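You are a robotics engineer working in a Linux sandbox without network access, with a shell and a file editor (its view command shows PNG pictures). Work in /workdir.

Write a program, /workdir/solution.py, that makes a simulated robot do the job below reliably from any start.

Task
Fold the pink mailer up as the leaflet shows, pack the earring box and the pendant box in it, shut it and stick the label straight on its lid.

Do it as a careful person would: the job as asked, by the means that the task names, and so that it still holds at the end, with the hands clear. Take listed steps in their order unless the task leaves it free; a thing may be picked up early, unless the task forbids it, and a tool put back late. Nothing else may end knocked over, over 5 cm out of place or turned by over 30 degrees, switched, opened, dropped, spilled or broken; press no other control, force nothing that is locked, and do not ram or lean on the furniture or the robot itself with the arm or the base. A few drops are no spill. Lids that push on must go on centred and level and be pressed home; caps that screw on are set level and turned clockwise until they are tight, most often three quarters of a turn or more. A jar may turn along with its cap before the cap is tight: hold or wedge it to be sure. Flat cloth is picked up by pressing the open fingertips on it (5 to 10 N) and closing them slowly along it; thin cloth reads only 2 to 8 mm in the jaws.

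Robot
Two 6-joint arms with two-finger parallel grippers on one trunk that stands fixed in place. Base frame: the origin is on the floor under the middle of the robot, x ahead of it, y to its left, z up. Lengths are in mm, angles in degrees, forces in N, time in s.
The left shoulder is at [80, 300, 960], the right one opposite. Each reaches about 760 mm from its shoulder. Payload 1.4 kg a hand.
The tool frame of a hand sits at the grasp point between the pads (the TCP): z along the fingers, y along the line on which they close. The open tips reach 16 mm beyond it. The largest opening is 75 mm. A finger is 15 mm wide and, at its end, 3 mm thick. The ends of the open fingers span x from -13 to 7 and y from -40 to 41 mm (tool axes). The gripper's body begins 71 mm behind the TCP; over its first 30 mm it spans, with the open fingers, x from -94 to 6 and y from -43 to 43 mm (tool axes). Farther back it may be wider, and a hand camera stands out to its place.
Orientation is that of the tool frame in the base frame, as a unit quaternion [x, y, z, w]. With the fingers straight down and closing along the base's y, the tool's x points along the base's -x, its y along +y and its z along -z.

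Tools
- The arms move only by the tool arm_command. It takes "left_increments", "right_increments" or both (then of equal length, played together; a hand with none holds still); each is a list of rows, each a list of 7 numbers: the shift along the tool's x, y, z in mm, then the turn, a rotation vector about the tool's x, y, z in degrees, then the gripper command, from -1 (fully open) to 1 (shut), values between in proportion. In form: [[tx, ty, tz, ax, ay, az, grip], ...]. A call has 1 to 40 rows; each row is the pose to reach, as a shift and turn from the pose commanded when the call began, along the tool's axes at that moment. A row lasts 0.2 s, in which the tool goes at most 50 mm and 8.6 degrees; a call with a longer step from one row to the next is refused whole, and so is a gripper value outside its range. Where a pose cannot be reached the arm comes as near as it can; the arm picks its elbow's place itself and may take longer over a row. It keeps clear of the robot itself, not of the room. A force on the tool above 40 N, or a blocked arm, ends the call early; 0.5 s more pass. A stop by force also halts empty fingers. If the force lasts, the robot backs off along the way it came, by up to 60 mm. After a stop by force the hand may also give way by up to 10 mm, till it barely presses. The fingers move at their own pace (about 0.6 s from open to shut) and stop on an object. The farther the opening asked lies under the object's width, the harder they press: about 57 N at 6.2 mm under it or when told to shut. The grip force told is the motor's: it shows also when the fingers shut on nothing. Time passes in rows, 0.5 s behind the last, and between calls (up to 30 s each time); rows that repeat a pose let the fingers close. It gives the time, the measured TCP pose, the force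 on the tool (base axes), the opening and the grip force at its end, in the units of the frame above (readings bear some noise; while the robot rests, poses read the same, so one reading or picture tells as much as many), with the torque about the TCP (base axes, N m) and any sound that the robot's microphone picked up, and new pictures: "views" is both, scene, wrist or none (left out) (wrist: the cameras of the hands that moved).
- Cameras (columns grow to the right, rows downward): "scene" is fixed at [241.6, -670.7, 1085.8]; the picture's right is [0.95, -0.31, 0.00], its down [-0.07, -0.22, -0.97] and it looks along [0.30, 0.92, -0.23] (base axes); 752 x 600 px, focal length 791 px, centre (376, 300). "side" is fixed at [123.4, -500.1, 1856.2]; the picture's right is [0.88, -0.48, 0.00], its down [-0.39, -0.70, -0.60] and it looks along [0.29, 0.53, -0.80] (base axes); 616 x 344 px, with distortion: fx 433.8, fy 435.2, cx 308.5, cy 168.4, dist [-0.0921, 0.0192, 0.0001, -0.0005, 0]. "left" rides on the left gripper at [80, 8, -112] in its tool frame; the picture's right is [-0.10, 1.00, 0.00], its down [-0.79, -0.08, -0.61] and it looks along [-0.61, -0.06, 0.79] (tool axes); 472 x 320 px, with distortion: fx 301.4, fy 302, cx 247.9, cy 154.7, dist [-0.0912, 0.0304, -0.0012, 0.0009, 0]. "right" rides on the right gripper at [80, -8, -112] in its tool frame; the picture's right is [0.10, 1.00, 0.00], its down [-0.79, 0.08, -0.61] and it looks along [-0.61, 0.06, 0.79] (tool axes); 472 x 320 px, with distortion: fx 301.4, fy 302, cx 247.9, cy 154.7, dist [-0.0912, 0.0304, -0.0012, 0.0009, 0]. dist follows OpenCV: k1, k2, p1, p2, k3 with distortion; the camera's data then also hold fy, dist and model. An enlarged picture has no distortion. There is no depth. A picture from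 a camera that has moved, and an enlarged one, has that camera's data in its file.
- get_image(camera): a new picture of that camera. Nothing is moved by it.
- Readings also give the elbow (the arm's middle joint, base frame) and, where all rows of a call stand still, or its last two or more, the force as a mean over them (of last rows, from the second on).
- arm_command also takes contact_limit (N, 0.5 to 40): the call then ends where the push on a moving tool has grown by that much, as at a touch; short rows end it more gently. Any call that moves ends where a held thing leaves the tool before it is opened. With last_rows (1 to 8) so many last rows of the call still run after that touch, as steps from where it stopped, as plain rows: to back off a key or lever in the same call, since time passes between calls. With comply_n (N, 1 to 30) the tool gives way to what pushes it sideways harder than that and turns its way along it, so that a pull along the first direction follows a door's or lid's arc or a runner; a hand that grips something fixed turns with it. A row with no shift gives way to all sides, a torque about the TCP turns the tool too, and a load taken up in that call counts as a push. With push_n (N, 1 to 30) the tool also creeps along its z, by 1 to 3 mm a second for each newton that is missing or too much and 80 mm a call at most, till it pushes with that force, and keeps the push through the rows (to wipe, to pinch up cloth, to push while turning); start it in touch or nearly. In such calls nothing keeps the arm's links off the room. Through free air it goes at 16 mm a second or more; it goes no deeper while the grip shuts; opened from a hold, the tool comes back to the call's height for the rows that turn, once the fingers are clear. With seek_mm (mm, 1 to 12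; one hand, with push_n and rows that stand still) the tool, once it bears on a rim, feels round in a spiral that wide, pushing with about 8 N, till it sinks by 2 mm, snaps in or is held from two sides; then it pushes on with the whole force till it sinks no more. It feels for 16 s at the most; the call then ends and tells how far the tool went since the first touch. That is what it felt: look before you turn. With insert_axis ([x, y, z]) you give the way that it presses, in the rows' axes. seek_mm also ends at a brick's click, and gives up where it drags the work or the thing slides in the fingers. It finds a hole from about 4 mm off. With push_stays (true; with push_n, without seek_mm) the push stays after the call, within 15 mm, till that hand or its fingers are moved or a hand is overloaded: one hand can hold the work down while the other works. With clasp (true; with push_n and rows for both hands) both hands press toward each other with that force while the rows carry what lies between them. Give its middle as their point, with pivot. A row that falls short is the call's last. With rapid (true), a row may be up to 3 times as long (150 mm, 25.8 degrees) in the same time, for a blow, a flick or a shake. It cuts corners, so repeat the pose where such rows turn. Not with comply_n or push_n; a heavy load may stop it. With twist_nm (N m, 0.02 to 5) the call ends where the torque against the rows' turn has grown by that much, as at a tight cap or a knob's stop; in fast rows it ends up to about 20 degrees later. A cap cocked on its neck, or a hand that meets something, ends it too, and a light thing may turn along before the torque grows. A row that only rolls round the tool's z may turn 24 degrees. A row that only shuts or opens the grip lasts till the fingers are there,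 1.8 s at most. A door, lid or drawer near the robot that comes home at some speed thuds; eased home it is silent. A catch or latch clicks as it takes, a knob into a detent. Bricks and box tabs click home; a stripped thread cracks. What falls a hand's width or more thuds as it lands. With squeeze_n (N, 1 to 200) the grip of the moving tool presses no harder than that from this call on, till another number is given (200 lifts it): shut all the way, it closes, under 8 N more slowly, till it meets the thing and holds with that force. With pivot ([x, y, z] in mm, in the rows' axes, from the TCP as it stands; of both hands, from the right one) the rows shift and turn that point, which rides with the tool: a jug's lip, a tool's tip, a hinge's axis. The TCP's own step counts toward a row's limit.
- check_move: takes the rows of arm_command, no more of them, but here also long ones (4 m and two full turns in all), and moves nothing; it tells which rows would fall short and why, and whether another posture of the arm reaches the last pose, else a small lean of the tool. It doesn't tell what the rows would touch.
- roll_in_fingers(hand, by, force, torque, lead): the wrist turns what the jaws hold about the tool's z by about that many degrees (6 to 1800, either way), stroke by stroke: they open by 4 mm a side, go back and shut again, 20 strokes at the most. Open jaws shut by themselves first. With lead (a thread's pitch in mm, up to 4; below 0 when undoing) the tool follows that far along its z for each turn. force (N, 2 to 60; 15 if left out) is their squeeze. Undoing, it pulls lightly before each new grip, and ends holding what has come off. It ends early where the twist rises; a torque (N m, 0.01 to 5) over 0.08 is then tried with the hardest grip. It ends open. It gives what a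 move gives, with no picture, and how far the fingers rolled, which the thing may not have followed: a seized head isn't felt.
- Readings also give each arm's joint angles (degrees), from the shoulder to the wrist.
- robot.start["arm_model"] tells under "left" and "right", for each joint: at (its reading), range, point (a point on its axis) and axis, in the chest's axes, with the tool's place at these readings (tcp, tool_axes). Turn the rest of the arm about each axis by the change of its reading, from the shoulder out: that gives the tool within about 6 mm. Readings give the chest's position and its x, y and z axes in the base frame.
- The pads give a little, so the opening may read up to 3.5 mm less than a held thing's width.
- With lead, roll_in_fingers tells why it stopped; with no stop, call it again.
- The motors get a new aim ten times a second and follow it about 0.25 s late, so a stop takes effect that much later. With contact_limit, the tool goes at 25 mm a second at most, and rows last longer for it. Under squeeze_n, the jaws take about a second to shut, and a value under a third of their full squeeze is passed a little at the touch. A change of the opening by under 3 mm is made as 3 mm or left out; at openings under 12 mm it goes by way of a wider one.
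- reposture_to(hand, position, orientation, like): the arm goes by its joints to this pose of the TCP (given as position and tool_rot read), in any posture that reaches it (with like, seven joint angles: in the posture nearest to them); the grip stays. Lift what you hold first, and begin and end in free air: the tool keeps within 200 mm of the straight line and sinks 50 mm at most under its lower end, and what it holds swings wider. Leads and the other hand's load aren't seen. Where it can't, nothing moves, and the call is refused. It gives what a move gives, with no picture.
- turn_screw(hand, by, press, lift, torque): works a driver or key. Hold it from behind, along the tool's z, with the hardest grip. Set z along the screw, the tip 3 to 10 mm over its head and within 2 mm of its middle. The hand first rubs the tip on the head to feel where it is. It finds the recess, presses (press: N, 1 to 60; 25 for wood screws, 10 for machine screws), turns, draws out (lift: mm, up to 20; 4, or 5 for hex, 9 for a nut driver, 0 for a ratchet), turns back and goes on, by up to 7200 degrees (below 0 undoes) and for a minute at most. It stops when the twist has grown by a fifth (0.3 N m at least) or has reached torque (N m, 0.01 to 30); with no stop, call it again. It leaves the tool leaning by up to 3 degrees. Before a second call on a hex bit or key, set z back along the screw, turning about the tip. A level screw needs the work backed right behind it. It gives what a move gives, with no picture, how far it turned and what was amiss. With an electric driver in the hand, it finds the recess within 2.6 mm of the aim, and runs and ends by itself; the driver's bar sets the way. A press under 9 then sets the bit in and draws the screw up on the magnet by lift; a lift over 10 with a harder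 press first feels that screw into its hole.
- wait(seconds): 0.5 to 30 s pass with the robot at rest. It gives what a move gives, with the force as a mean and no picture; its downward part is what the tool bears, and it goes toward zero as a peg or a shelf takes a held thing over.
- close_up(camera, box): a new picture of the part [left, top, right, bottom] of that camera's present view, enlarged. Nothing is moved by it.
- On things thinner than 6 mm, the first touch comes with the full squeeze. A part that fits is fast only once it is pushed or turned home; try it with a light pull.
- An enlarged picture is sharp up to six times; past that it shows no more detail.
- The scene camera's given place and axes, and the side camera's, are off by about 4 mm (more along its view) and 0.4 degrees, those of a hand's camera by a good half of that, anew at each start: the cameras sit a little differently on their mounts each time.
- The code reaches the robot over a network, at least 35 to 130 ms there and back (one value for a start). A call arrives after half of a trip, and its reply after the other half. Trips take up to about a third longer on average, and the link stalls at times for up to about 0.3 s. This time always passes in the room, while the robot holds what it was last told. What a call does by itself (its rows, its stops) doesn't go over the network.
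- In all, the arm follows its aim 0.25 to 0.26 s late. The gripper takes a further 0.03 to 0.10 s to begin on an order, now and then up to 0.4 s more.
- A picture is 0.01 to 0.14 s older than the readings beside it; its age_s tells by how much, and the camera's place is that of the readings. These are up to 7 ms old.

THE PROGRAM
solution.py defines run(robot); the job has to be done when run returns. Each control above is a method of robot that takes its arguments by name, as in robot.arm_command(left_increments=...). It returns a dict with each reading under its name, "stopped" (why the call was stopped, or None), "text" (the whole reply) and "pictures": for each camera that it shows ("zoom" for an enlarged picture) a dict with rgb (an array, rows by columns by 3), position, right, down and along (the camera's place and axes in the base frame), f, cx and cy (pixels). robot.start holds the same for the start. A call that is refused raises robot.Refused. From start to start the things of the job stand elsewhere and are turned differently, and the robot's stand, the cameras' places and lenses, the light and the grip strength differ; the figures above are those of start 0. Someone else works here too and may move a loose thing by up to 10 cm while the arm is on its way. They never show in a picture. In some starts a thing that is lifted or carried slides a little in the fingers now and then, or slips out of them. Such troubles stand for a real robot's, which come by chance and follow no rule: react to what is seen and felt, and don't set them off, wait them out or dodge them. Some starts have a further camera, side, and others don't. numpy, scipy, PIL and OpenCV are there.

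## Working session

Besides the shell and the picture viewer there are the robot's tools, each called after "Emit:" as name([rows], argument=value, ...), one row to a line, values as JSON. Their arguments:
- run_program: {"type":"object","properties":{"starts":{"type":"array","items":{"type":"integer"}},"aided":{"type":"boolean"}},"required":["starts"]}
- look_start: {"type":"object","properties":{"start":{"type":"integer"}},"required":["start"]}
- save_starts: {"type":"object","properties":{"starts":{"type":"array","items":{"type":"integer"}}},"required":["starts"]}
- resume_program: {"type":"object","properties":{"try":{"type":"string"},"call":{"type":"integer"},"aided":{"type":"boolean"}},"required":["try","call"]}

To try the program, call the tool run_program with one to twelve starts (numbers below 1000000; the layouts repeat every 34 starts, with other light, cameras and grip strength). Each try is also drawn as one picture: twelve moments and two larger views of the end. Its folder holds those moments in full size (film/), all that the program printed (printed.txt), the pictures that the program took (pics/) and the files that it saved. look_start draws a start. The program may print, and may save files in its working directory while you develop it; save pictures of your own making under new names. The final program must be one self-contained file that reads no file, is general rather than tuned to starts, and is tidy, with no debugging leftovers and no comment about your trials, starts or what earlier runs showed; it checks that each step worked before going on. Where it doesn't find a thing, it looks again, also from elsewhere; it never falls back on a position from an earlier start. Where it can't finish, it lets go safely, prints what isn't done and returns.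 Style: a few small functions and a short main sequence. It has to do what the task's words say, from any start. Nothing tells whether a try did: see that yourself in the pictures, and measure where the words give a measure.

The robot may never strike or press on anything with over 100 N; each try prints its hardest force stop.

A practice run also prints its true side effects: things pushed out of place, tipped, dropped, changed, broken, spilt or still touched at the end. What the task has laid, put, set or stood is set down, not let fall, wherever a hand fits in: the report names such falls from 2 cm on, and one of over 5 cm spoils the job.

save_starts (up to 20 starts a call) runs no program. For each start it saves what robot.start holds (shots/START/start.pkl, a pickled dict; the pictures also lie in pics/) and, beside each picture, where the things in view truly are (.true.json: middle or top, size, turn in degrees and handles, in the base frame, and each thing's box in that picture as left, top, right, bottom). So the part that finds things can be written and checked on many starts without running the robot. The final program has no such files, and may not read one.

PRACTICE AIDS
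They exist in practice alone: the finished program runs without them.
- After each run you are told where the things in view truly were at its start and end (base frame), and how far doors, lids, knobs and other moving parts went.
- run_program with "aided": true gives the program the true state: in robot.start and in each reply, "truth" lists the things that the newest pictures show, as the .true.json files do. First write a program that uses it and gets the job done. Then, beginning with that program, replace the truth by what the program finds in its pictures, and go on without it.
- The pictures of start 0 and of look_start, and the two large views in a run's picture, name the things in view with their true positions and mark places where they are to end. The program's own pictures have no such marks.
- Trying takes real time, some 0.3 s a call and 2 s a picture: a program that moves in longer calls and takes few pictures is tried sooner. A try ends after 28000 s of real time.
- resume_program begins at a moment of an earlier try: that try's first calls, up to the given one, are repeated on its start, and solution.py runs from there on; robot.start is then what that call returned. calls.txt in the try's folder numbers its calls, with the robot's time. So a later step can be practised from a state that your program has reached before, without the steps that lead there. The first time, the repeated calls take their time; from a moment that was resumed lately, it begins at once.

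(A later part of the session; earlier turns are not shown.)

```bash
cd /workdir && cat src/c_fold.py
```

```text
INNER = 1
FLIP = np.diag([1, -1, 1, 1])
LABEL_PLACE = pose((22, 0, 58))
CARD_WIDTHS, BOX_WIDTHS = (0.3, 9), (43, 53)


def ahead(pitch, lean=0):
    return turn(Y, lean) @ pointing(90, pitch)


def spoke(angle):
    return np.array([np.cos(np.radians(angle)), 0, np.sin(np.radians(angle))])


def press(body, arm, frame, u, v, R, force):
    body.hop(arm, way(frame, (u, v, 12), R))
    body.go(arm, way(frame, (u, v, 1), R, speed=2.5), way(frame, (u, v, 1), R, push=-force * Z, speed=3))


def pinch(body, arm, grip, up=45, back=25):
    """Takes a standing wall between the fingers and shuts them on it."""
    body.hop(arm, grip.backed(up, back))
    body.go(arm, grip, *[replace(grip, opening=0, speed=4)] * 4)
    body.feel(arm, *CARD_WIDTHS)


def let_go(body, arm, up=55, back=25, opening=32):
    body.go(arm, arm.at.backed(0), *[replace(arm.at.backed(0), opening=opening, speed=4)] * 2)
    body.go(arm, arm.at.backed(up, back), squeeze_n=200)


def pry(body, arm, hinge, radius, pitch):
    """Lifts a flat flap by the friction of a fingertip on its edge and gets under it. The flap lies along the first axis of hinge."""
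    R = ahead(pitch, -12)
    body.hop(arm, way(hinge, (radius + 10, 0, 10), R))
    body.go(arm, way(hinge, (radius + 9, 0, 2), R, speed=3), way(hinge, (radius + 8, 0, -1), R, push=-3 * Z, speed=2.5),
            *[way(hinge, (radius - 2, 0, -1), R, push=(-5.5, 0, -3), speed=2)] * 2)
    body.note('edge', hinge, arm)
    body.go(arm, way(hinge, (radius - 2, 0, -1), R, push=(-3.5, 0, -3), speed=2),
            *(way(hinge, radius * spoke(a), ahead(pitch, min(-12, -4 - 0.65 * a)), push=-3.5 * spoke(a) + (a > 3) * spoke(a + 90), speed=3)
              for a in range(3, 40, 9)))
    body.note('pried', hinge, arm)
    body.expect(arm, 19, 'the ear slipped off the fingertip')
    body.go(arm, way(hinge, (radius + 18) * spoke(33), R, speed=6))
    R = ahead(pitch, 2)
    body.go(arm, way(hinge, (radius + 22) * spoke(25), R), way(hinge, (radius + 14, 0, 8), R),
            way(hinge, (radius + 11, 0, 2), R, speed=2.5), way(hinge, (radius - 2, 0, 2), R, push=-2.5 * X, speed=3))


def slip_under(body, arm, helper, hinge, under, width=162, angle=8, force=3, hold=5):
    """Gets a finger under a flat flap: the other hand rocks the mailer up about its edge, width behind the hinge, and down again."""
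    edge, held = hinge @ pose(-width * X), helper.at
    body.hop(arm, under.carried(pose(30 * hinge[:3, 0]), speed=None))
    body.go(helper, held.carried(edge @ pose(R=turn(Y, -angle)) @ inverse(edge), push=-force * Z, speed=3))
    body.go(arm, under)
    body.go(helper, replace(held, push=-hold * Z, speed=3))
    body.note('under', hinge, arm)
    body.feel(helper, *CARD_WIDTHS)


def crease(body, arm, hinge, radius, pitch, seconds, effort, lean=0):
    """From under a flap, turns it right over and presses it flat, so that it springs back to upright. A finger that lags pushes harder."""
    extra = 0.5
    for angles in np.split(np.linspace(20, 160, 13), (5, 8, 10)):
        body.go(arm, *(way(hinge, radius * spoke(a) - 10 * spoke(max(a, 90)), ahead(pitch, max(lean, a / 8)), speed=4 + a / 40,
                           push=-np.clip(5 - a / 15, 0, 2.5) * spoke(a) + (extra + effort * a / 160) * spoke(a + 90)) for a in angles))
        extra += max(0, body.lag(arm) @ hinge[:3, :3] @ spoke(angles[-1] + 90) - 4) / 10
        body.note('arc %.0f %.1f' % (angles[-1], extra), hinge, arm)
    R = ahead(pitch, 20)
    body.go(arm, way(hinge, (14 - radius, 0, 4), R, push=-6 * Z, speed=3))
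    body.note('flat', hinge, arm)
    body.expect(arm, 23, 'the flap did not go over')
    body.wait(seconds)
    body.go(arm, *(way(hinge, (radius - 8) * spoke(a), R, speed=8) for a in (150, 120, 90)), way(hinge, (radius + 10) * spoke(65), R, speed=8))


def pinch_fold(body, arm, hinge, start, pitch):
    """Leads a flap round its upright hinge with one finger and pinches it flat. It turns from the first axis to the second."""
    def at(x, y, opening, speed=8):
        return way(hinge, (x, y, 0), pointing(180, pitch), opening, finger=-1, speed=speed)
    body.hop(arm, at(*start, 0, None))
    body.go(arm, at(32, -21, 0), at(35, 6, 20), at(22, 26, 40), at(2, 33, 46), at(-16, 29, 40))
    body.go(arm, at(-24, 15, 22), *[at(-26, 0, 0)] * 3)
    body.note('flat %.1f' % arm.width)
    body.go(arm, at(-22, 21, 26), at(-3, 31, 42), at(22, 26, 50))
    body.go(arm, arm.at.above(110))


def on_back_ear(frame, angle, point, R, opening, **more):
    """A grip on a back ear, with the back wall at an angle."""
    return way(frame, np.array([77.5, 51, 1]) + turn(X, angle) @ (0, *point), R, opening, **more)


def on_front_wall(frame):
    return way(frame, (50, -50, 40), pointing(180, 45), 34)


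def on_side_wall(frame, pitch):
    return way(frame, (78.4, pitch / 3 - 41, 33), ahead(pitch), 36)


def crease_back_ear(body, mailer, side, pitch, across, facing, heading, v, slant):
    arm, helper = body.pair(side)
    frame = own(mailer, arm) @ np.diag([across, 1, 1, 1])
    hinge = frame @ pose((78.4, 70, 0)) @ np.diag([1, facing, 1, 1])
    press(body, helper, frame, -50, v, pointing(heading, slant), 15)
    pry(body, arm, hinge, 47.1, pitch)
    crease(body, arm, hinge, 47.1, max(pitch, 30), 0.5, 0.7)
    body.park(arm, mailer)
    return {('back ear', side * across): 90}


def crease_other_back_ear(body, mailer, side):
    arm, helper = body.pair(side)
    hinge = own(mailer, arm) @ pose((78.4, 74, 0))
    pinch(body, helper, on_front_wall(own(mailer, helper)))
    slip_under(body, arm, helper, hinge, way(hinge, (38, 0, 6), ahead(35, 15), speed=6))
    crease(body, arm, hinge, 47.1, 35, 0.5, 0.7)
    body.park(arm, mailer)
    let_go(body, helper)
    return {('back ear', side): 90}


def crease_front_wall(body, mailer, side, pitch):
    """The other hand holds the standing back ear so low and so far forward that its fingertips also keep the floor down."""
    arm, helper = body.pair(side)
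    hinge = own(mailer, arm) @ pose((30, -51, 0), turn(Z, -90)) @ FLIP
    grip = way(own(mailer, helper), (77.5, 38 + pitch / 4.5, 1), ahead(pitch), 26, push=-3 * Z, speed=2.5)
    body.hop(helper, grip.backed(10))
    body.go(helper, grip, *[replace(grip, opening=0)] * 4)
    body.note('held %.1f' % helper.width, own(mailer, helper), helper)
    body.feel(helper, *CARD_WIDTHS)
    slip_under(body, arm, helper, hinge, way(hinge, (46, 0, 7), ahead(32, 24), speed=6), 314, 7, 0, 11)
    crease(body, arm, hinge, 57.3, 32, 4, 2.4, 22)
    body.go(arm, arm.at.carried(pose(-50 * hinge[:3, 1] + 25 * Z), speed=None))
    body.park(arm, mailer)
    let_go(body, helper)
    return {'front': 92, ('front ear', 1): -40, ('front ear', -1): -40}


def fold_front_ear(body, mailer, side):
    arm, helper = body.pair(side)
    pinch(body, helper, on_front_wall(own(mailer, helper)))
    pinch_fold(body, arm, own(mailer, arm) @ pose((78.4, -51, 25)), (14, -44), 45)
    let_go(body, helper)
    return {('front ear', side): 90}


def raise_back_wall(body, mailer, side):
    """Turns the back wall up by one ear and then the other, and locks it with a side wall."""
    first, second = body.pair(side)
    for arm, point, angles, pitch in ((first, (25, 14), (0, 46), 12), (second, (20, 24), (46, 92), -34)):
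        frame = own(mailer, arm)
        pinch(body, arm, on_back_ear(frame, angles[0], point, ahead(pitch + angles[0]), 34))
        if arm is second:
            let_go(body, first)
            body.park(first, mailer)
        body.go(arm, *(on_back_ear(frame, a, point, ahead(pitch + a), 0, speed=5) for a in np.linspace(*angles, 5)[1:]))
    body.go(second, on_back_ear(frame, 86, point, ahead(pitch + 86), 0, speed=5))
    body.note('back up')
    return {'back': 88, **roll_side_wall(body, mailer, side)}


def roll_other_wall(body, mailer, side, pitch):
    helper = body.pair(side)[1]
    pinch(body, helper, on_side_wall(own(mailer, helper), pitch))
    return roll_side_wall(body, mailer, side)


def roll_side_wall(body, mailer, side):
    """With the mailer in the other hand, lifts a side wall, rolls it over the ears and seats its tab until that clicks."""
    arm, helper = body.pair(side)
    hinge = own(mailer, arm) @ pose(80.8 * X)

    def at(u, z, lean, opening, speed=6, **more):
        return way(hinge, (u, -8, z), ahead(30, lean), opening, INNER, speed=speed, **more)
    slip_under(body, arm, helper, hinge, at(111, 8, 22, 0))
    body.go(arm, at(108, 24, 22, 0), at(98, 45, 22, 0), at(84, 67, 22, 0), at(62, 86, 22, 0), at(35, 92, 22, 10), at(13, 89, 22, 25),
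            at(-26, 83, 22, 52), at(-43, 62, 20, 55), at(-39, 38, 15, 46))
    body.note('roll')
    body.go(helper, helper.at.backed(0))
    body.go(arm, at(-33, 22, 13, 40), at(-24, 12, 10, 30, 4), at(-24, 12, 10, 30))
    body.heard_click()
    for _ in range(6):
        body.go(arm, at(-6, 14, 4, 9, 3), *[at(-2.4, 14, 4, 0)] * 4)
        body.note('pinched %.1f' % arm.width)
        body.go(arm, *[at(-2.4, 14, 4, 0)] * 3, at(-2.4, 8, 4, 0, 1, push=-6 * Z), squeeze_n=2)
        body.go(arm, *[at(-2.4, 8, 4, 0)] * 3, squeeze_n=200)
        body.note('seated %.1f' % arm.width)
        body.go(arm, *[at(-22, 12, 10, 30, 4)] * 3)
        if body.heard_click():
            break
    body.go(arm, at(-22, 70, 10, 32))
    body.park(arm, mailer)
    let_go(body, helper)
    return {('wall', side): 90}


def lid_frame(mailer, angle=0):
    """The lid's hinge, with the third axis along the lid and the second out of its outer face."""
    return mailer @ pose((0, 52, 59), turn(X, angle))


def tuck_frame(mailer, lid, angle):
    return lid_frame(mailer, lid) @ pose(99.6 * Z, turn(X, angle))


def fold_wing(body, mailer, side):
    arm, helper = body.pair(side)
    hinge = lid_frame(own(mailer, arm)) @ pose((72.5, 0, 62)) @ FLIP
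    body.hop(arm, way(hinge, (90, -25, 0), pointing(180, 55)))
    pinch(body, helper, way(lid_frame(own(mailer, helper)), (42, 0, 83), pointing(180, 53), 60), 5, 95)
    pinch_fold(body, arm, hinge, (70, -25), 55)
    let_go(body, helper, 5, 95)
    return {('wing', side): 90, 'lid': 0}


def bend_tuck(body, mailer, side):
    """Creases the tuck flap and the lid only so far that both keep their spring."""
    arm, helper = body.pair(side)

    def at(lid, angle, back=0, down=0, opening=0):
        grip = way(tuck_frame(own(mailer, arm), lid, angle), (48, 0, 30), pointing(180, 50), opening, speed=5)
        return replace(grip, push=mailer[:3, :3] @ (0, back, -down))
    body.hop(arm, at(-3, 0, opening=60).backed(5, 60))
    pinch(body, helper, on_front_wall(own(mailer, helper)))
    body.go(helper, replace(helper.at, push=-7 * Z))
    pinch(body, arm, at(-3, 0, opening=60), 5, 60)
    body.go(arm, at(-20, 20, 3.4, 1), at(-32, 55, 3.4, 2), at(-42, 102, 3.3, 3))
    body.note('tuck bent')
    body.go(arm, at(-20, 70, 0.5, 0.5), at(-3, 62, -1), at(14, 54, -1.2), at(-4, 58))
    let_go(body, arm, 0, 50, 24)
    body.park(arm, mailer)
    let_go(body, helper, 30, 50)
    return {'tuck': 50, 'lid': 0}


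def shut_lid(body, mailer, side):
    """Shuts the lid with the fingers astride its front crease: one bends the tuck flap, the other leads the lid.

    The other hand first bars the way of a wing, so that the lid cannot run ahead of the flap, and then keeps the mailer from sliding."""
    arm, helper = body.pair(side)

    def astride(front, rear, force, speed=4):
        lean = np.degrees(np.arctan2(*np.subtract(rear, front)[:0:-1]))
        return way(own(mailer, arm), front, turn(X, lean) @ pointing(180, 54), np.linalg.norm(np.subtract(rear, front)), 1, -force * Z, speed)

    def at(lid, angle, on_tuck, on_lid, clear=0, force=3.3, speed=4):
        return astride(apply(tuck_frame(pose(), lid, angle), (0, 1, on_tuck)), apply(lid_frame(pose(), lid), (0, 1 + clear, on_lid)), force, speed)
    bar = way(lid_frame(own(mailer, helper), 22), (52, -58, 42), pointing(180, 54))
    body.hop(helper, bar.backed(0, 50))
    body.go(helper, bar)
    body.hop(arm, at(-9, 50, 44, 116, 19, 0, None), 205)
    for stage in ((6, 60, 42, 96, 14, 0.8), (16, 76, 39, 82, 8, 1.2), (20, 96, 37, 72, 6, 2.3), (23, 109, 37, 64, 3, 2.8)):
        body.go(arm, at(*stage))
        body.note(stage[:2], tuck_truth(arm), arm)
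    hold = way(own(mailer, helper), (55, -51, 43), pointing(180, 54), 26)
    body.go(helper, hold.backed(28), hold, *[replace(hold, opening=0, push=-2 * Z, speed=7)] * 2)
    body.note('held %.1f' % helper.width)
    for stage in ((38, 111, 35, 59), (49, 114, 33, 57)):
        body.go(arm, at(*stage))
        body.note(stage[:2], tuck_truth(arm), arm)
    let_go(body, helper, 10, 80, 14)
    body.go(arm, at(58, 115, 32, 56), at(72, 114, 26, 54))
    body.note((72, 114), tuck_truth(arm), arm)
    body.go(arm, astride((0, -68, 72), (0, -6, 68), 4, 3))
    body.note('tucked')
    body.go(arm, astride((0, -66, 72), (0, -12, 59), 4), astride((0, -45, 63), (0, -30, 59), 5))
    body.note('shut')
    body.go(arm, arm.at.backed(0), replace(arm.at.backed(12), speed=4))
    let_go(body, arm, 10, 100, 70)
    return {'lid': 93, 'tuck': 85}


def on_box(frame, height, R, opening, **more):
    return way(frame, (0, 2, height + abs(R[2, 1]) * max(opening, 48) / 2), R, opening, **more)


def pick_box(body, frame, R):
    body.hop(body.left, on_box(frame, 35, R, 75), 80)
    body.go(body.left, on_box(frame, 8, R, 75, speed=5), on_box(frame, 3, R, 75, speed=2.5, push=-2 * Z), *[on_box(frame, 3, R, 0, speed=8, push=-Z)] * 3, squeeze_n=25)
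    body.note('gripped', frame, body.left)
    body.feel(body.left, *BOX_WIDTHS)
    body.go(body.left, on_box(frame, 42, R, 0, speed=8))
    body.note('box %.1f' % body.left.width)
    body.feel(body.left, *BOX_WIDTHS)


def set_box_down(body, frame, R):
    body.go(body.left, on_box(frame, 42, R, 0, speed=8))
    body.note('box %.1f' % body.left.width)
    body.feel(body.left, *BOX_WIDTHS)
    body.go(body.left, on_box(frame, 4, R, 0, speed=2.5, push=-2 * Z), *[on_box(frame, 4, R, 58, speed=20)] * 4)
    body.go(body.left, body.left.at.above(80), squeeze_n=200)


PACKING = ahead(33)


def put_box_in(body, mailer, side):
    place, R = pose((33 * side, 3, 4), turn(Y, -9 * side)), PACKING
    body.hop(body.left, on_box(mailer @ pose((-170, -15, 0)) @ place, 85, R, 0), 85)
    body.go(body.left, on_box(mailer @ pose((0, -12, 0)) @ place, 85, R, 0), on_box(mailer @ place, 70, R, 0))
    set_box_down(body, mailer @ place, R)


def on_label(frame, grip, v, z, pitch, opening, **more):
    """The fingers lie in the label's plane with the axes grip, and are then tipped down to a pitch."""
    return way(frame, (9.5 * grip[0, 0], v, z), turn(X, pitch - 90) @ grip, opening, **more)


def peel_label(body, label, grip, pitch):
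    """The fingers shut gently, since they bend the label's free end up."""
    arm = body.right
    body.hop(arm, on_label(label, grip, -56, 4, pitch, 28), 100)
    body.go(arm, on_label(label, grip, -25, 1, pitch, 28, speed=5))
    body.go(arm, *[on_label(label, grip, -25, 1, pitch, 0, speed=20)] * 5, squeeze_n=7)
    body.go(arm, *(on_label(label, grip, v, z, pitch, 0, speed=2) for v, z in ((-24, 6), (-24, 10), (-22, 20))))
    body.go(arm, on_label(label, grip, -12, 70, pitch, 0, speed=5), squeeze_n=200)
    body.note('peeled %.1f' % arm.width)


def stick_label(body, mailer, grip):
    """Lays the label on the lid from its far end, and holds it there with the other hand while the fingers draw out."""
    arm, helper, place = body.right, body.left, mailer @ LABEL_PLACE
    body.hop(arm, on_label(place, grip, -11, 80, 50, 0), 137)
    body.go(arm, on_label(place, grip, -6, 51, 50, 0), on_label(place, grip, -6, 44, 50, 0, speed=2))
    body.go(arm, *(on_label(place, grip, 39 - 63 * spoke(a)[0], 62 * spoke(a)[2], 50 + (45 - a) / 8, 0, speed=3) for a in (35, 25, 15, 5)))
    for v in (30, 12):
        press(body, helper, place, 0, v, pointing(-10, 62), 10)
    body.go(arm, *[on_label(place, grip, -21, 8, 50, 12, speed=4)] * 3)
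    body.go(arm, *(on_label(place, grip, v, z, 35, 12, speed=2) for v, z in ((-31, 9), (-65, 9), (-69, 30))))
    body.park(helper, mailer)
    press(body, arm, place, 0, -30, pointing(110, 25), 6)
```

```bash
cd /workdir && cat src/a_arm.py; cat src/d_plan.py
```

```text
import re
from contextlib import suppress
from copy import copy
from dataclasses import dataclass, field, replace
from functools import cached_property, partial
from itertools import product, takewhile

import cv2
import numpy as np
from scipy import ndimage, sparse
from scipy.optimize import least_squares
from scipy.sparse.csgraph import dijkstra
from scipy.spatial import cKDTree
from scipy.spatial.transform import Rotation

HANDS = ('left', 'right')
TABLE = 740.0
X, Y, Z = np.eye(3)
JOINTS = [0, 1, 3, 4, 5, 6]
STIFFNESS = np.array([80, 80, 80, 10, 10, 10.0])
STRAIGHT_ELBOW = 33
WRIST = np.array([-44.05, 0, -166.3])
SHOULDER, UPPER_ARM, FOREARM, WRIST_LINK, WRIST_MOTOR = 40.9 + 20j, 264, 245 + 60j, 74, 74 - 70j
LAG, LAG_BY_LOAD = np.array([0.35, -0.08, 0.43, 0.6, 0.56, 0.62]), np.array([0, 3.4, 1.45, 3.9, 5.5, 0])
SAG, SAG_BY_LOAD = np.array([0.02, -0.19, 0.09, 0, 0.04, 0.05]), np.array([0, 1, 0.2, 0.6, 3.8, 0])
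BACKLASH = np.array([0.19, 0.04, 0.02, 0.1, 0.1, 0.08])
DROOP = np.array([0, 1.2, 1, 4.3, 6, 2])
HAND_MIDDLE = np.array([-30, 0, -90])


class Mishap(Exception):
    """Something did not go as meant."""


def unit(v):
    v = np.asarray(v, float)
    return v / np.linalg.norm(v, axis=-1, keepdims=True)


def turn(axis, degrees):
    return cv2.Rodrigues(np.asarray(axis, float) * np.radians(degrees))[0]


def turn_of(R):
    return Rotation.from_matrix(R[:3, :3]).as_rotvec(degrees=True)


def pose(position=(0, 0, 0), R=np.eye(3)):
    T = np.eye(4)
    T[:3, :3], T[:3, 3] = R, position
    return T


def lying(x, y, yaw, height=0):
    return pose((x, y, TABLE + height), turn(Z, yaw))


def place_of(frame):
    return np.array([*frame[:2, 3], np.degrees(np.arctan2(frame[1, 0], frame[0, 0]))])


def nudge(change):
    return pose(change[:3], turn(change[3:], 1))


def own(frame, arm):
    """The frame with its first axis toward the arm's own side."""
    return frame @ np.diag([arm.side, 1, 1, 1])


def inverse(T):
    return pose(-T[:3, :3].T @ T[:3, 3], T[:3, :3].T)


def apply(T, points):
    return np.asarray(points, float) @ T[:3, :3].T + T[:3, 3]


def between(A, B, t):
    return pose(A[:3, 3] * (1 - t) + B[:3, 3] * t, A[:3, :3] @ turn(turn_of(inverse(A) @ B), t))


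def apart(A, B):
    return np.linalg.norm(A[:3, 3] - B[:3, 3]), np.linalg.norm(turn_of(inverse(A) @ B))


def pointing(heading, pitch, roll=0):
    """Tool axes with the fingers raised by pitch from straight down toward heading."""
    return turn(Z, heading) @ turn(Y, -pitch) @ np.diag([-1.0, 1, -1]) @ turn(Z, roll)


@dataclass
class Way:
    """A waypoint: the point tip of the tool lies at point and pushes with push. speed is in mm a row, None for brisk."""
    point: np.ndarray
    R: np.ndarray
    opening: float
    tip: np.ndarray
    push: np.ndarray = field(default_factory=lambda: np.zeros(3))
    speed: float = None

    @property
    def tool(self):
        return pose(self.point - self.R @ self.tip, self.R)

    def backed(self, up, back=0):
        """The waypoint so far above this one and back along the fingers, with no push."""
        return replace(self, point=self.point + up * Z - back * self.R[:, 2], push=np.zeros(3), speed=None)

    def above(self, height):
        return self.backed(max(0, TABLE + height - self.point[2]))

    def carried(self, motion, **changes):
        return replace(self, point=apply(motion, self.point), R=motion[:3, :3] @ self.R, **changes)


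def way(frame, point, R, opening=0, finger=0, push=(0, 0, 0), speed=None):
    """A waypoint of a fingertip, given in a frame. In a mirrored frame it is the mirror image."""
    flip = np.sign(np.linalg.det(frame))
    return Way(apply(frame, point), frame[:3, :3] @ R @ np.diag([1, flip, 1]), opening,
               np.array([6.5, flip * finger * opening / 2, 16]), frame[:3, :3] @ push, speed)


class Arm:
    """One arm's kinematics, with the errors of its joints' zeros (offsets) and of its mounting (base)."""

    def __init__(self, name, start):
        model, chest = start['arm_model'][name], np.array(start['chest position'])
        self.name = name
        self.side = 1 if name == 'right' else -1
        self.zero = np.array(model['at'])[JOINTS]
        self.points = np.array(model['point'])[JOINTS] + chest
        self.axes = unit(np.array(model['axis'])[JOINTS])
        self.low, self.high = np.array(model['range'])[JOINTS].T
        self.low[2] = STRAIGHT_ELBOW
        self.tool = pose(np.array(model['tcp']) + chest, Rotation.from_matrix(np.transpose(model['tool_axes'])).as_matrix())
        self.offsets, self.base = np.zeros(6), np.eye(4)
        self.read(start)
        self.aim, self.trend = self.joints, np.zeros(6)
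        self.start_afresh(min(75.0, self.width))

    def read(self, reply):
        self.joints = np.array(reply[self.name + '_joint angles'])[JOINTS]
        self.width = reply[self.name + '_width']

    def start_afresh(self, opening):
        self.goal = self.links + self.offsets
        self.at = Way(self.pose[:3, 3], self.pose[:3, :3], opening, np.zeros(3))

    def load(self, joints):
        """The lever of the hand's weight about each joint, in metres."""
        T, points, axes = self.chain(joints)
        return -np.cross(axes, apply(T, HAND_MIDDLE) - points)[:, 2] / 1000

    @property
    def links(self):
        """The joint angles as read, with what the gears give."""
        return self.joints + DROOP * self.load(self.joints) + BACKLASH * np.tanh(5 * (self.joints - self.aim))

    @property
    def pose(self):
        return self.forward(self.links + self.offsets)

    @property
    def fingertip(self):
        return apply(self.pose, self.at.tip)

    def chain(self, joints):
        R, t, points, axes = self.base[:3, :3], self.base[:3, 3], np.empty((6, 3)), np.empty((6, 3))
        for i, angle in enumerate(joints - self.zero):
            points[i], axes[i] = R @ self.points[i] + t, R @ self.axes[i]
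            R = R @ turn(self.axes[i], angle)
            t = points[i] - R @ self.points[i]
        return pose(t, R) @ self.tool, points, axes

    def forward(self, joints):
        return self.chain(joints)[0]

    def solve(self, tools):
        """The true joint angles for tool poses, and how many degrees they keep from their limits."""
        tools = inverse(self.base) @ tools
        x, y, z = np.moveaxis(tools[..., :3, :] @ (*WRIST, 1) - self.points[0], -1, 0)
        heading = np.arctan2(y, x)
        level = np.moveaxis(tools[..., 0, :3] + 1j * tools[..., 1, :3], -1, 0) * np.exp(-1j * heading)
        pitch = np.arctan2(-level[2].real, -tools[..., 2, 2])
        side, roll = -np.arcsin(level[2].imag), np.arctan2(level[0].imag, level[1].imag)
        span = z + 1j * np.hypot(x, y) - SHOULDER + WRIST_LINK * np.exp(1j * pitch)
        bend = np.arccos(np.clip((abs(span) ** 2 - UPPER_ARM ** 2 - abs(FOREARM) ** 2) / (2 * UPPER_ARM * abs(FOREARM)), -1, 1))
        shoulder = np.angle(span / (UPPER_ARM + abs(FOREARM) * np.exp(1j * bend)))
        elbow = bend + np.angle(FOREARM)
        joints = np.degrees(np.stack([self.side * heading, shoulder, elbow, pitch - shoulder - elbow + np.pi,
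                                      self.side * side + np.pi / 2, self.side * roll], -1))
        return joints, np.minimum(joints - self.offsets - self.low, self.high + self.offsets - joints).min(-1)

    def forearm(self, joints):
        """Points from the elbow to the wrist's motor."""
        heading, shoulder, elbow, wrist = np.exp(1j * np.radians(np.moveaxis(joints[..., None, :4] * (self.side, 1, 1, 1), -1, 0)))
        beyond = FOREARM.conjugate() * np.array([0.4, 0.6, 0.8, 1, 1]) + wrist * WRIST_MOTOR * np.array([0, 0, 0, 0, 1])
        span = SHOULDER + shoulder * (UPPER_ARM + elbow * beyond)
        return apply(self.base, self.points[0] + np.stack([span.imag * heading.real, span.imag * heading.imag, span.real], -1))

    def rows(self, start, end):
        """The rows between two waypoints. The tip goes straight and the hand turns as the joints would."""
        first, last = self.solve(np.array([start.tool, end.tool]))[0]
        size = max(np.linalg.norm(end.point - apply(start.tool, end.tip)), 0.5 * abs(end.opening - start.opening))
        least = max(apart(start.tool, end.tool)[1] / 4.5, abs(last - first).max() / 8, np.linalg.norm(end.push - start.push) / 2.5)
        if end.speed:
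            shares = np.linspace(0, 1, int(max(size / end.speed, least)) + 2)
        else:
            shares = 0.5 - 0.5 * np.cos(np.linspace(0, np.pi, int(max(0.9 * np.sqrt(size), size / 23, least)) + 2))
        return [Way(start.point + t * (end.point - start.point), self.forward(first + t * (last - first))[:3, :3],
                    start.opening + t * (end.opening - start.opening), start.tip + t * (end.tip - start.tip),
                    start.push + t * (end.push - start.push)) for t in shares[1:-1]] + [end]

    def aim_for(self, joints, row):
        """The joint command that takes the soft, sticky arm to the true angles joints with the row's push."""
        self.trend = np.clip(self.trend + (joints - self.goal) / 0.1, -1, 1)
        self.goal, self.at = joints, row
        T, points, axes = self.chain(joints)
        give = np.degrees(np.cross(axes, apply(T, row.tip) - points) @ row.push / 1000 / STIFFNESS)
        give /= max(1, *np.divide(apart(T, self.forward(joints + give)), (70, 13)))
        load = self.load(joints)
        aim = joints - self.offsets - SAG - (DROOP + SAG_BY_LOAD) * load + (BACKLASH + LAG + LAG_BY_LOAD * abs(load)) * self.trend + give
        return np.r_[np.clip(aim, self.low + 0.5, self.high - 0.5), row.opening]

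    def follow(self, ways):
        for end in ways:
            for row in self.rows(self.at, end):
                unreachable(self, row, *self.solve(row.tool))
                yield self.aim_for(self.solve(row.tool)[0], row)


class Body:
    def __init__(self, robot):
        self.robot = robot
        self.left, self.right = self.arms = [Arm(hand, robot.start) for hand in HANDS]
        self.clicked = False

    def hear(self, reply):
        for arm in self.arms:
            arm.read(reply)
        self.clicked |= 'click' in reply.get('heard', '')
        return reply

    def send(self, aims, **options):
        """Plays rows of joint commands and openings, by arm."""
        rows = {arm: [np.r_[arm.aim, aims[arm][0][6]]] for arm in aims}
        for k in range(max(map(len, aims.values()))):
            ends = {arm: (rows[arm][-1], aim[min(k, len(aim) - 1)]) for arm, aim in aims.items()}
            size = max(max(np.divide(apart(arm.forward(a[:6]), arm.forward(b[:6])), (44, 7.6))) for arm, (a, b) in ends.items())
            for arm in aims:
                rows[arm] += list(np.linspace(*ends[arm], int(size) + 2)[1:])
        for first in range(1, max(map(len, rows.values())), 40):
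            call = {}
            for arm in aims:
                part, back = rows[arm][first:first + 40], inverse(arm.forward(arm.aim))
                steps = [(back @ arm.forward(row[:6]), np.clip(1 - row[6] / 37.5, -1, 1)) for row in part]
                call[arm.name + '_increments'] = [np.r_[T[:3, 3], turn_of(T), grip].tolist() for T, grip in steps]
                arm.aim = part[-1][:6]
            reply = self.hear(self.robot.arm_command(**call, **options))
            if reply['stopped']:
                return self.after_stop(reply['stopped'], {arm: rows[arm][first:] for arm in aims}, options)
            if barred := re.search(r'row (\d+): the arm would meet', reply['text']):
                return self.after_halt({arm: rows[arm][first + int(barred[1]) - 2:] for arm in aims})

    def after_stop(self, stop, rows, options):
        """Card that flicks off a finger ends a call just as a lost load does. The move goes on; the fingers' width tells which it was."""
        note(stop)
        rest = {arm: [np.r_[arm.aim, arm.at.opening]] for arm in self.arms}
        for arm in self.arms:
            arm.aim = arm.joints
        if slip := re.search(r'row (\d+).*held thing', stop):
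            return self.send({**rest, **{arm: rows[arm][int(slip[1]) - 1:] for arm in rows}}, **options)
        self.break_off(self.arms, stop)

    def after_halt(self, rest):
        """The robot has halted at the first of these rows to keep clear of itself. That will do if little of the way was left."""
        for arm, rows in rest.items():
            arm.aim = rows[0][:6]
        if any(apart(arm.forward(arm.aim), arm.forward(rows[-1][:6]))[0] > 30 + 70 * arm.at.push.any() for arm, rows in rest.items()):
            self.break_off(rest, 'the arm cannot get there')

    def break_off(self, arms, why):
        for arm in arms:
            arm.trend = np.zeros(6)
            arm.start_afresh(arm.at.opening)
        raise Mishap(why)

    def go(self, arm, *ways, **options):
        self.send({arm: list(arm.follow(ways))}, **options)

    def together(self, frame, point, R):
        """Both arms at once, to mirrored waypoints."""
        self.send({arm: list(arm.follow([way(own(frame, arm), point, R)])) for arm in self.arms})

    def hop(self, arm, end, height=110):
        """Over everything to a waypoint."""
        self.go(arm, replace(arm.at, push=np.zeros(3)), arm.at.above(height), end.above(height), end)

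    def park(self, arm, mailer):
        """To the place beside the mailer from where the hand's camera sees all of it."""
        frame = lying(*np.clip(mailer[:2, 3], (390, -90), (500, 110)), -90)
        self.hop(arm, way(own(frame, arm), (240, -80, 150), pointing(122, 38)))
        if np.linalg.norm(self.lag(arm)) > 8:
            self.restate_aim(arm)

    def restate_aim(self, arm):
        """Rows count from the last command, which is unknown once a row has fallen short."""
        note(f'astray: {self.lag(arm).round(1)}')
        aim = inverse(arm.base) @ arm.forward(arm.aim)
        with suppress(self.robot.Refused):
            self.hear(self.robot.reposture_to(hand=arm.name, position=aim[:3, 3].tolist(), like=np.insert(arm.aim, 2, 0).tolist(),
                                              orientation=Rotation.from_matrix(aim[:3, :3]).as_quat().tolist()))
        note(f'now {self.lag(arm).round(1)}')

    def wait(self, seconds):
        self.hear(self.robot.wait(seconds=seconds))

    def heard_click(self):
        """Whether a click was heard since this was last asked."""
        clicked, self.clicked = self.clicked, False
        return clicked

    def lag(self, arm):
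        return arm.at.point - arm.fingertip

    def feel(self, arm, thinnest, thickest):
        if not thinnest <= arm.width <= thickest:
            raise Mishap(f'the {arm.name} fingers stand {arm.width} mm apart')

    def expect(self, arm, tolerance, otherwise):
        if np.linalg.norm(self.lag(arm)) > tolerance:
            raise Mishap(otherwise)

    def pair(self, side):
        """The arm of a side and the other one."""
        return self.arms[::-side]


ORIGIN = lying(0, 0, 0)
FINGER_BALLS = [(x, side * y, z, r, side) for side in (1, -1) for x, y, z, r in ((1, 0, 11, 5), (-4, 3, -22, 10), (-30, 3, -25, 10))]
HAND_BALLS = np.array(FINGER_BALLS + [(x, y, -72, 27, 0) for x in (-20, -72) for y in (20, -20)]
                      + [(88, 0, -122, 16, 0), (45, 0, -124, 10, 0), (-44, 0, -125, 32, 0), (*WRIST, 33, 0)])
RADII = np.r_[HAND_BALLS[:, 3], 32, 32, 32, 38, 33]
GUARD = np.array([189, 0, 865])  # the robot halts a command that takes a ball's middle behind and below this
GIVE = 2.5  # mm by which the command lies beyond the arm for each newton of push


class Rehearsal(Body):
    """Stands in for the body, and notes where an action takes each hand and which waypoints fall together."""

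    def __init__(self, body, action, *arguments):
        self.left, self.right = self.arms = [copy(arm) for arm in body.arms]
        self.ways, self.busy, self.meetings = {arm: [] for arm in self.arms}, set(), []
        self.result = action(self, *arguments)

    def go(self, arm, *ways, **options):
        self.busy.add(arm)
        for arm.at in ways:
            self.ways[arm].append(arm.at)
            if len(self.busy) == 2:
                self.meetings.append([len(noted) - 1 for noted in self.ways.values()])

    def hop(self, arm, end, height=110):
        self.go(arm, *[arm.at.above(height)] * (arm in self.busy), end.above(height), end)

    def park(self, arm, mailer):
        self.go(arm, arm.at.above(110))
        self.busy.discard(arm)

    def lag(self, arm):
        return np.zeros(3)

    def heard_click(self):
        return True

    def wait(self, *arguments):
        pass

    feel = expect = wait
    note = wait


def shortfall(room, wanted):
    return (1 - room / wanted).clip(0) ** 2


def motions(places):
    """The motions that take a thing from the origin to places (x, y, yaw)."""
    return np.array([lying(*place, -TABLE) for place in places])


def clearance(left, right, meetings):
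    """The least room between the two arms, fingers aside, over the pairs of waypoints that fall together."""
    bulky = slice(len(FINGER_BALLS), None)
    a, b = (balls[:, index, bulky] for balls, index in zip((left, right), np.transpose(meetings)))
    squares = (a * a).sum(-1)[..., None] + (b * b).sum(-1)[..., None, :] - 2 * a @ b.swapaxes(2, 3)
    return (np.sqrt(squares.min(1)) - RADII[bulky] - RADII[bulky, None]).min((1, 2))


def opened(mask, shape):
    return cv2.morphologyEx(np.uint8(mask), cv2.MORPH_OPEN, np.ones(shape)) > 0


def look_up(grid, points):
    cells = np.rint((points - GRID[0, 0])[..., :grid.ndim] / CELL).astype(int)
    return grid[tuple(np.moveaxis(cells.clip(0, np.subtract(grid.shape, 1)), -1, 0))]


class Room:
    """The table's front edge and how high the things on the table stand."""

    def __init__(self, views, mailer, boxes, label):
        rough, x = share(views, 'plain') < 0.45, GRID[:, :1, 0]
        self.edge = x[(rough[:, 40:-40].mean(1, keepdims=True) > 0.7) & (x < mailer.frame[0, 3])].max(initial=0) - CELL
        rough &= (off_blank(mailer.frame, GRID) > 12) & (x > self.edge + 15)
        for thing, margin in [(box, 18) for box in boxes] + [(label, 35)]:
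            rough &= outside(thing.faces[:1] + np.multiply.outer([[0], [margin]], X), GRID) > margin
        behind_boards = np.maximum.accumulate(opened(ndimage.maximum_filter1d(rough & (x > self.edge + 100), 5, 0, origin=2), (1, 25)), 0).cumsum(0)
        self.heights = np.max([18 * rough, 90 * opened(rough, (10, 10)), (2.2 * CELL * behind_boards).clip(0, 220),
                               66 * (outside(label.faces, GRID) < 10), 125 * (GRID[..., 0] < 168)], 0)
        self.furnish(boxes)

    def furnish(self, boxes):
        """Reckons the distance to the nearest obstacle, along the table and through the air."""
        heights = np.max([self.heights] + [22 * (outside(box.faces[:1], GRID) < 4) for box in boxes], 0)
        self.ground = CELL * signed_distance((heights > 0) & (GRID[..., 0] > self.edge) | (GRID[..., 0] < self.edge - 50)) + 4
        heights, self.air = np.maximum(heights, 2.5 * (GRID[..., 0] < self.edge)), np.inf
        for height in np.unique(heights)[1:]:
            beside, over = np.float32(CELL * signed_distance(heights >= height))[..., None], np.float32(np.arange(0, 280, CELL) - height)
            self.air = np.minimum(self.air, np.hypot(beside.clip(0), over.clip(0)) + np.maximum(beside, over).clip(max=0) + 4)

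    def crowding(self, thing, moves):
        """How much a thing would crowd its neighbours or the table's edge after each motion; from 1 on it touches."""
        shape = thing.shape()
        points = rim_points(shape, 12) * (1, 1, 0)
        points = points[np.unique(points // 12, axis=0, return_index=True)[1]]
        points = points[outside(shape[:1] if thing.size else shape, points * 1.03) > 0]
        rim, floor = ((moves[:, :3, :3] @ p.T + moves[:, :3, 3:]).swapaxes(1, 2) for p in (points, shape[0]))
        return shortfall(look_up(self.ground, rim).min(1), 12) + shortfall(floor[..., 0].min(1) - self.edge + 35, 50)

    def strain(self, rehearsal, moves):
        """How near an action comes, after each motion, to joint limits, obstacles and the other arm; from 1 on it fails."""
        strain, bulks = np.zeros(len(moves)), []
        for arm, ways in rehearsal.ways.items():
            if ways:
                joints, margin = arm.solve(moves[:, None] @ np.array([w.tool for w in ways]))
                hands = np.array([apply(w.tool, HAND_BALLS[:, :3] + np.outer(HAND_BALLS[:, 4], Y) * w.opening / 2) for w in ways])
                balls = np.concatenate([hands @ moves[:, None, :3, :3].swapaxes(2, 3) + moves[:, None, None, :3, 3], arm.forearm(joints)], 2)
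                strain += shortfall(margin.min(1) - 1, 5) + shortfall((look_up(self.air, balls) - RADII).min((1, 2)), 14)
                x, _, z = np.moveaxis(balls - apply(arm.base, GUARD), -1, 0)
                strain += shortfall((x + 2 * z.clip(0)).min((1, 2)), 22)
                WHY.append((arm.name[0], margin.min(1), (look_up(self.air, balls) - RADII).min((1, 2)), (x + 2 * z.clip(0)).min((1, 2))))
                pushes = np.array([w.push for w in ways]) @ moves[:, :3, :3].swapaxes(1, 2)
                bulks.append((balls, balls + GIVE * pushes[:, :, None]))
        if rehearsal.meetings:
            truly, as_commanded = (clearance(*pair, rehearsal.meetings) for pair in zip(*bulks))
            strain += shortfall(np.minimum(truly, as_commanded), 30)
            WHY.append(('a', truly, as_commanded))
        return strain


def handles(mailer):
    """The ways to grip the mailer at the origin, as side of the hand and waypoint: by a locked wall or else by a back ear."""
    def standing(name):
        return [(side, ORIGIN @ np.diag([side, 1, 1, 1])) for side in (1, -1) if mailer.angles.get((name, side), 0) > 60]
    return ([(side, grip) for side, frame in standing('wall') for grip in (on_side_wall(frame, 45), on_side_wall(frame, 30), on_front_wall(frame))]
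            or [(side, on_back_ear(frame, 0, (22 + facing * (pitch - 20) / 3, 10), pointing(90 * facing, pitch), 46))
                for (_, frame), side, facing, pitch in product(standing('back ear'), (1, -1), (1, -1), (20, 42))])


def take(body, side, grip):
    pinch(body, body.pair(side)[0], grip)


class Routes:
    """The places to which the mailer can be slid over the table, with changes of grip."""

    def __init__(self, body, room, mailer):
        here, self.handles = place_of(mailer.frame), handles(mailer)
        askew = round(((90 - here[2]) % 360 - 180) / 5)
        cells = np.array(list(product(range(-16, 17), range(-24, 25), range(min(0, askew - 8), max(0, askew + 8) + 1))))
        places = here + cells * (15, 15, 5)
        near = (abs(places[:, :2] - (435, 30)) < np.maximum((150, 200), abs(here[:2] - (435, 30)) + 20)).all(1)
        crowding = room.crowding(mailer, motions(places[near]))
        free = crowding < max(0.8, room.crowding(mailer, motions([here]))[0] + 0.3)
        cells, places, crowding = cells[near][free], places[near][free], crowding[free]
        moves = motions(places)
        strains = np.array([room.strain(Rehearsal(body, take, *handle), moves) for handle in self.handles])
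        self.handle, node = np.nonzero(strains < 0.8)
        cells, self.places, toll = cells[node], places[node], 1 + 20 * (strains + crowding)[self.handle, node]
        a, b = cKDTree(np.c_[cells, 1.25 * np.eye(len(strains))[self.handle]]).query_pairs(1.8, output_type='ndarray').T
        lengths = np.linalg.norm(cells[a] - cells[b], axis=1) + 12 * (self.handle[a] != self.handle[b])
        graph = sparse.csr_matrix((lengths * (toll[a] + toll[b]) / 2, (a, b)), (len(node),) * 2)
        self.costs, self.previous, _ = dijkstra(graph, False, np.flatnonzero(~cells.any(1)), return_predecessors=True, min_only=True)
        self.costs += 2 * abs(cells[:, 2] - askew) + abs(self.places[:, 1]) / 12
        order = np.argsort(self.costs)
        goals = order[np.unique(node[order], return_index=True)[1]]
        self.goals = thinned(goals[np.isfinite(self.costs[goals]) & (abs(cells[goals, 2] - askew) <= 8)], 1000)

    def first_leg(self, goal):
        """The grip with which the route to a goal begins, and the places that it goes through in that grip."""
        route = [goal]
        while self.previous[route[0]] >= 0:
            route.insert(0, self.previous[route[0]])
        handle = self.handle[route[0]]
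        return self.handles[handle], self.places[list(takewhile(lambda node: self.handle[node] == handle, route))]
```

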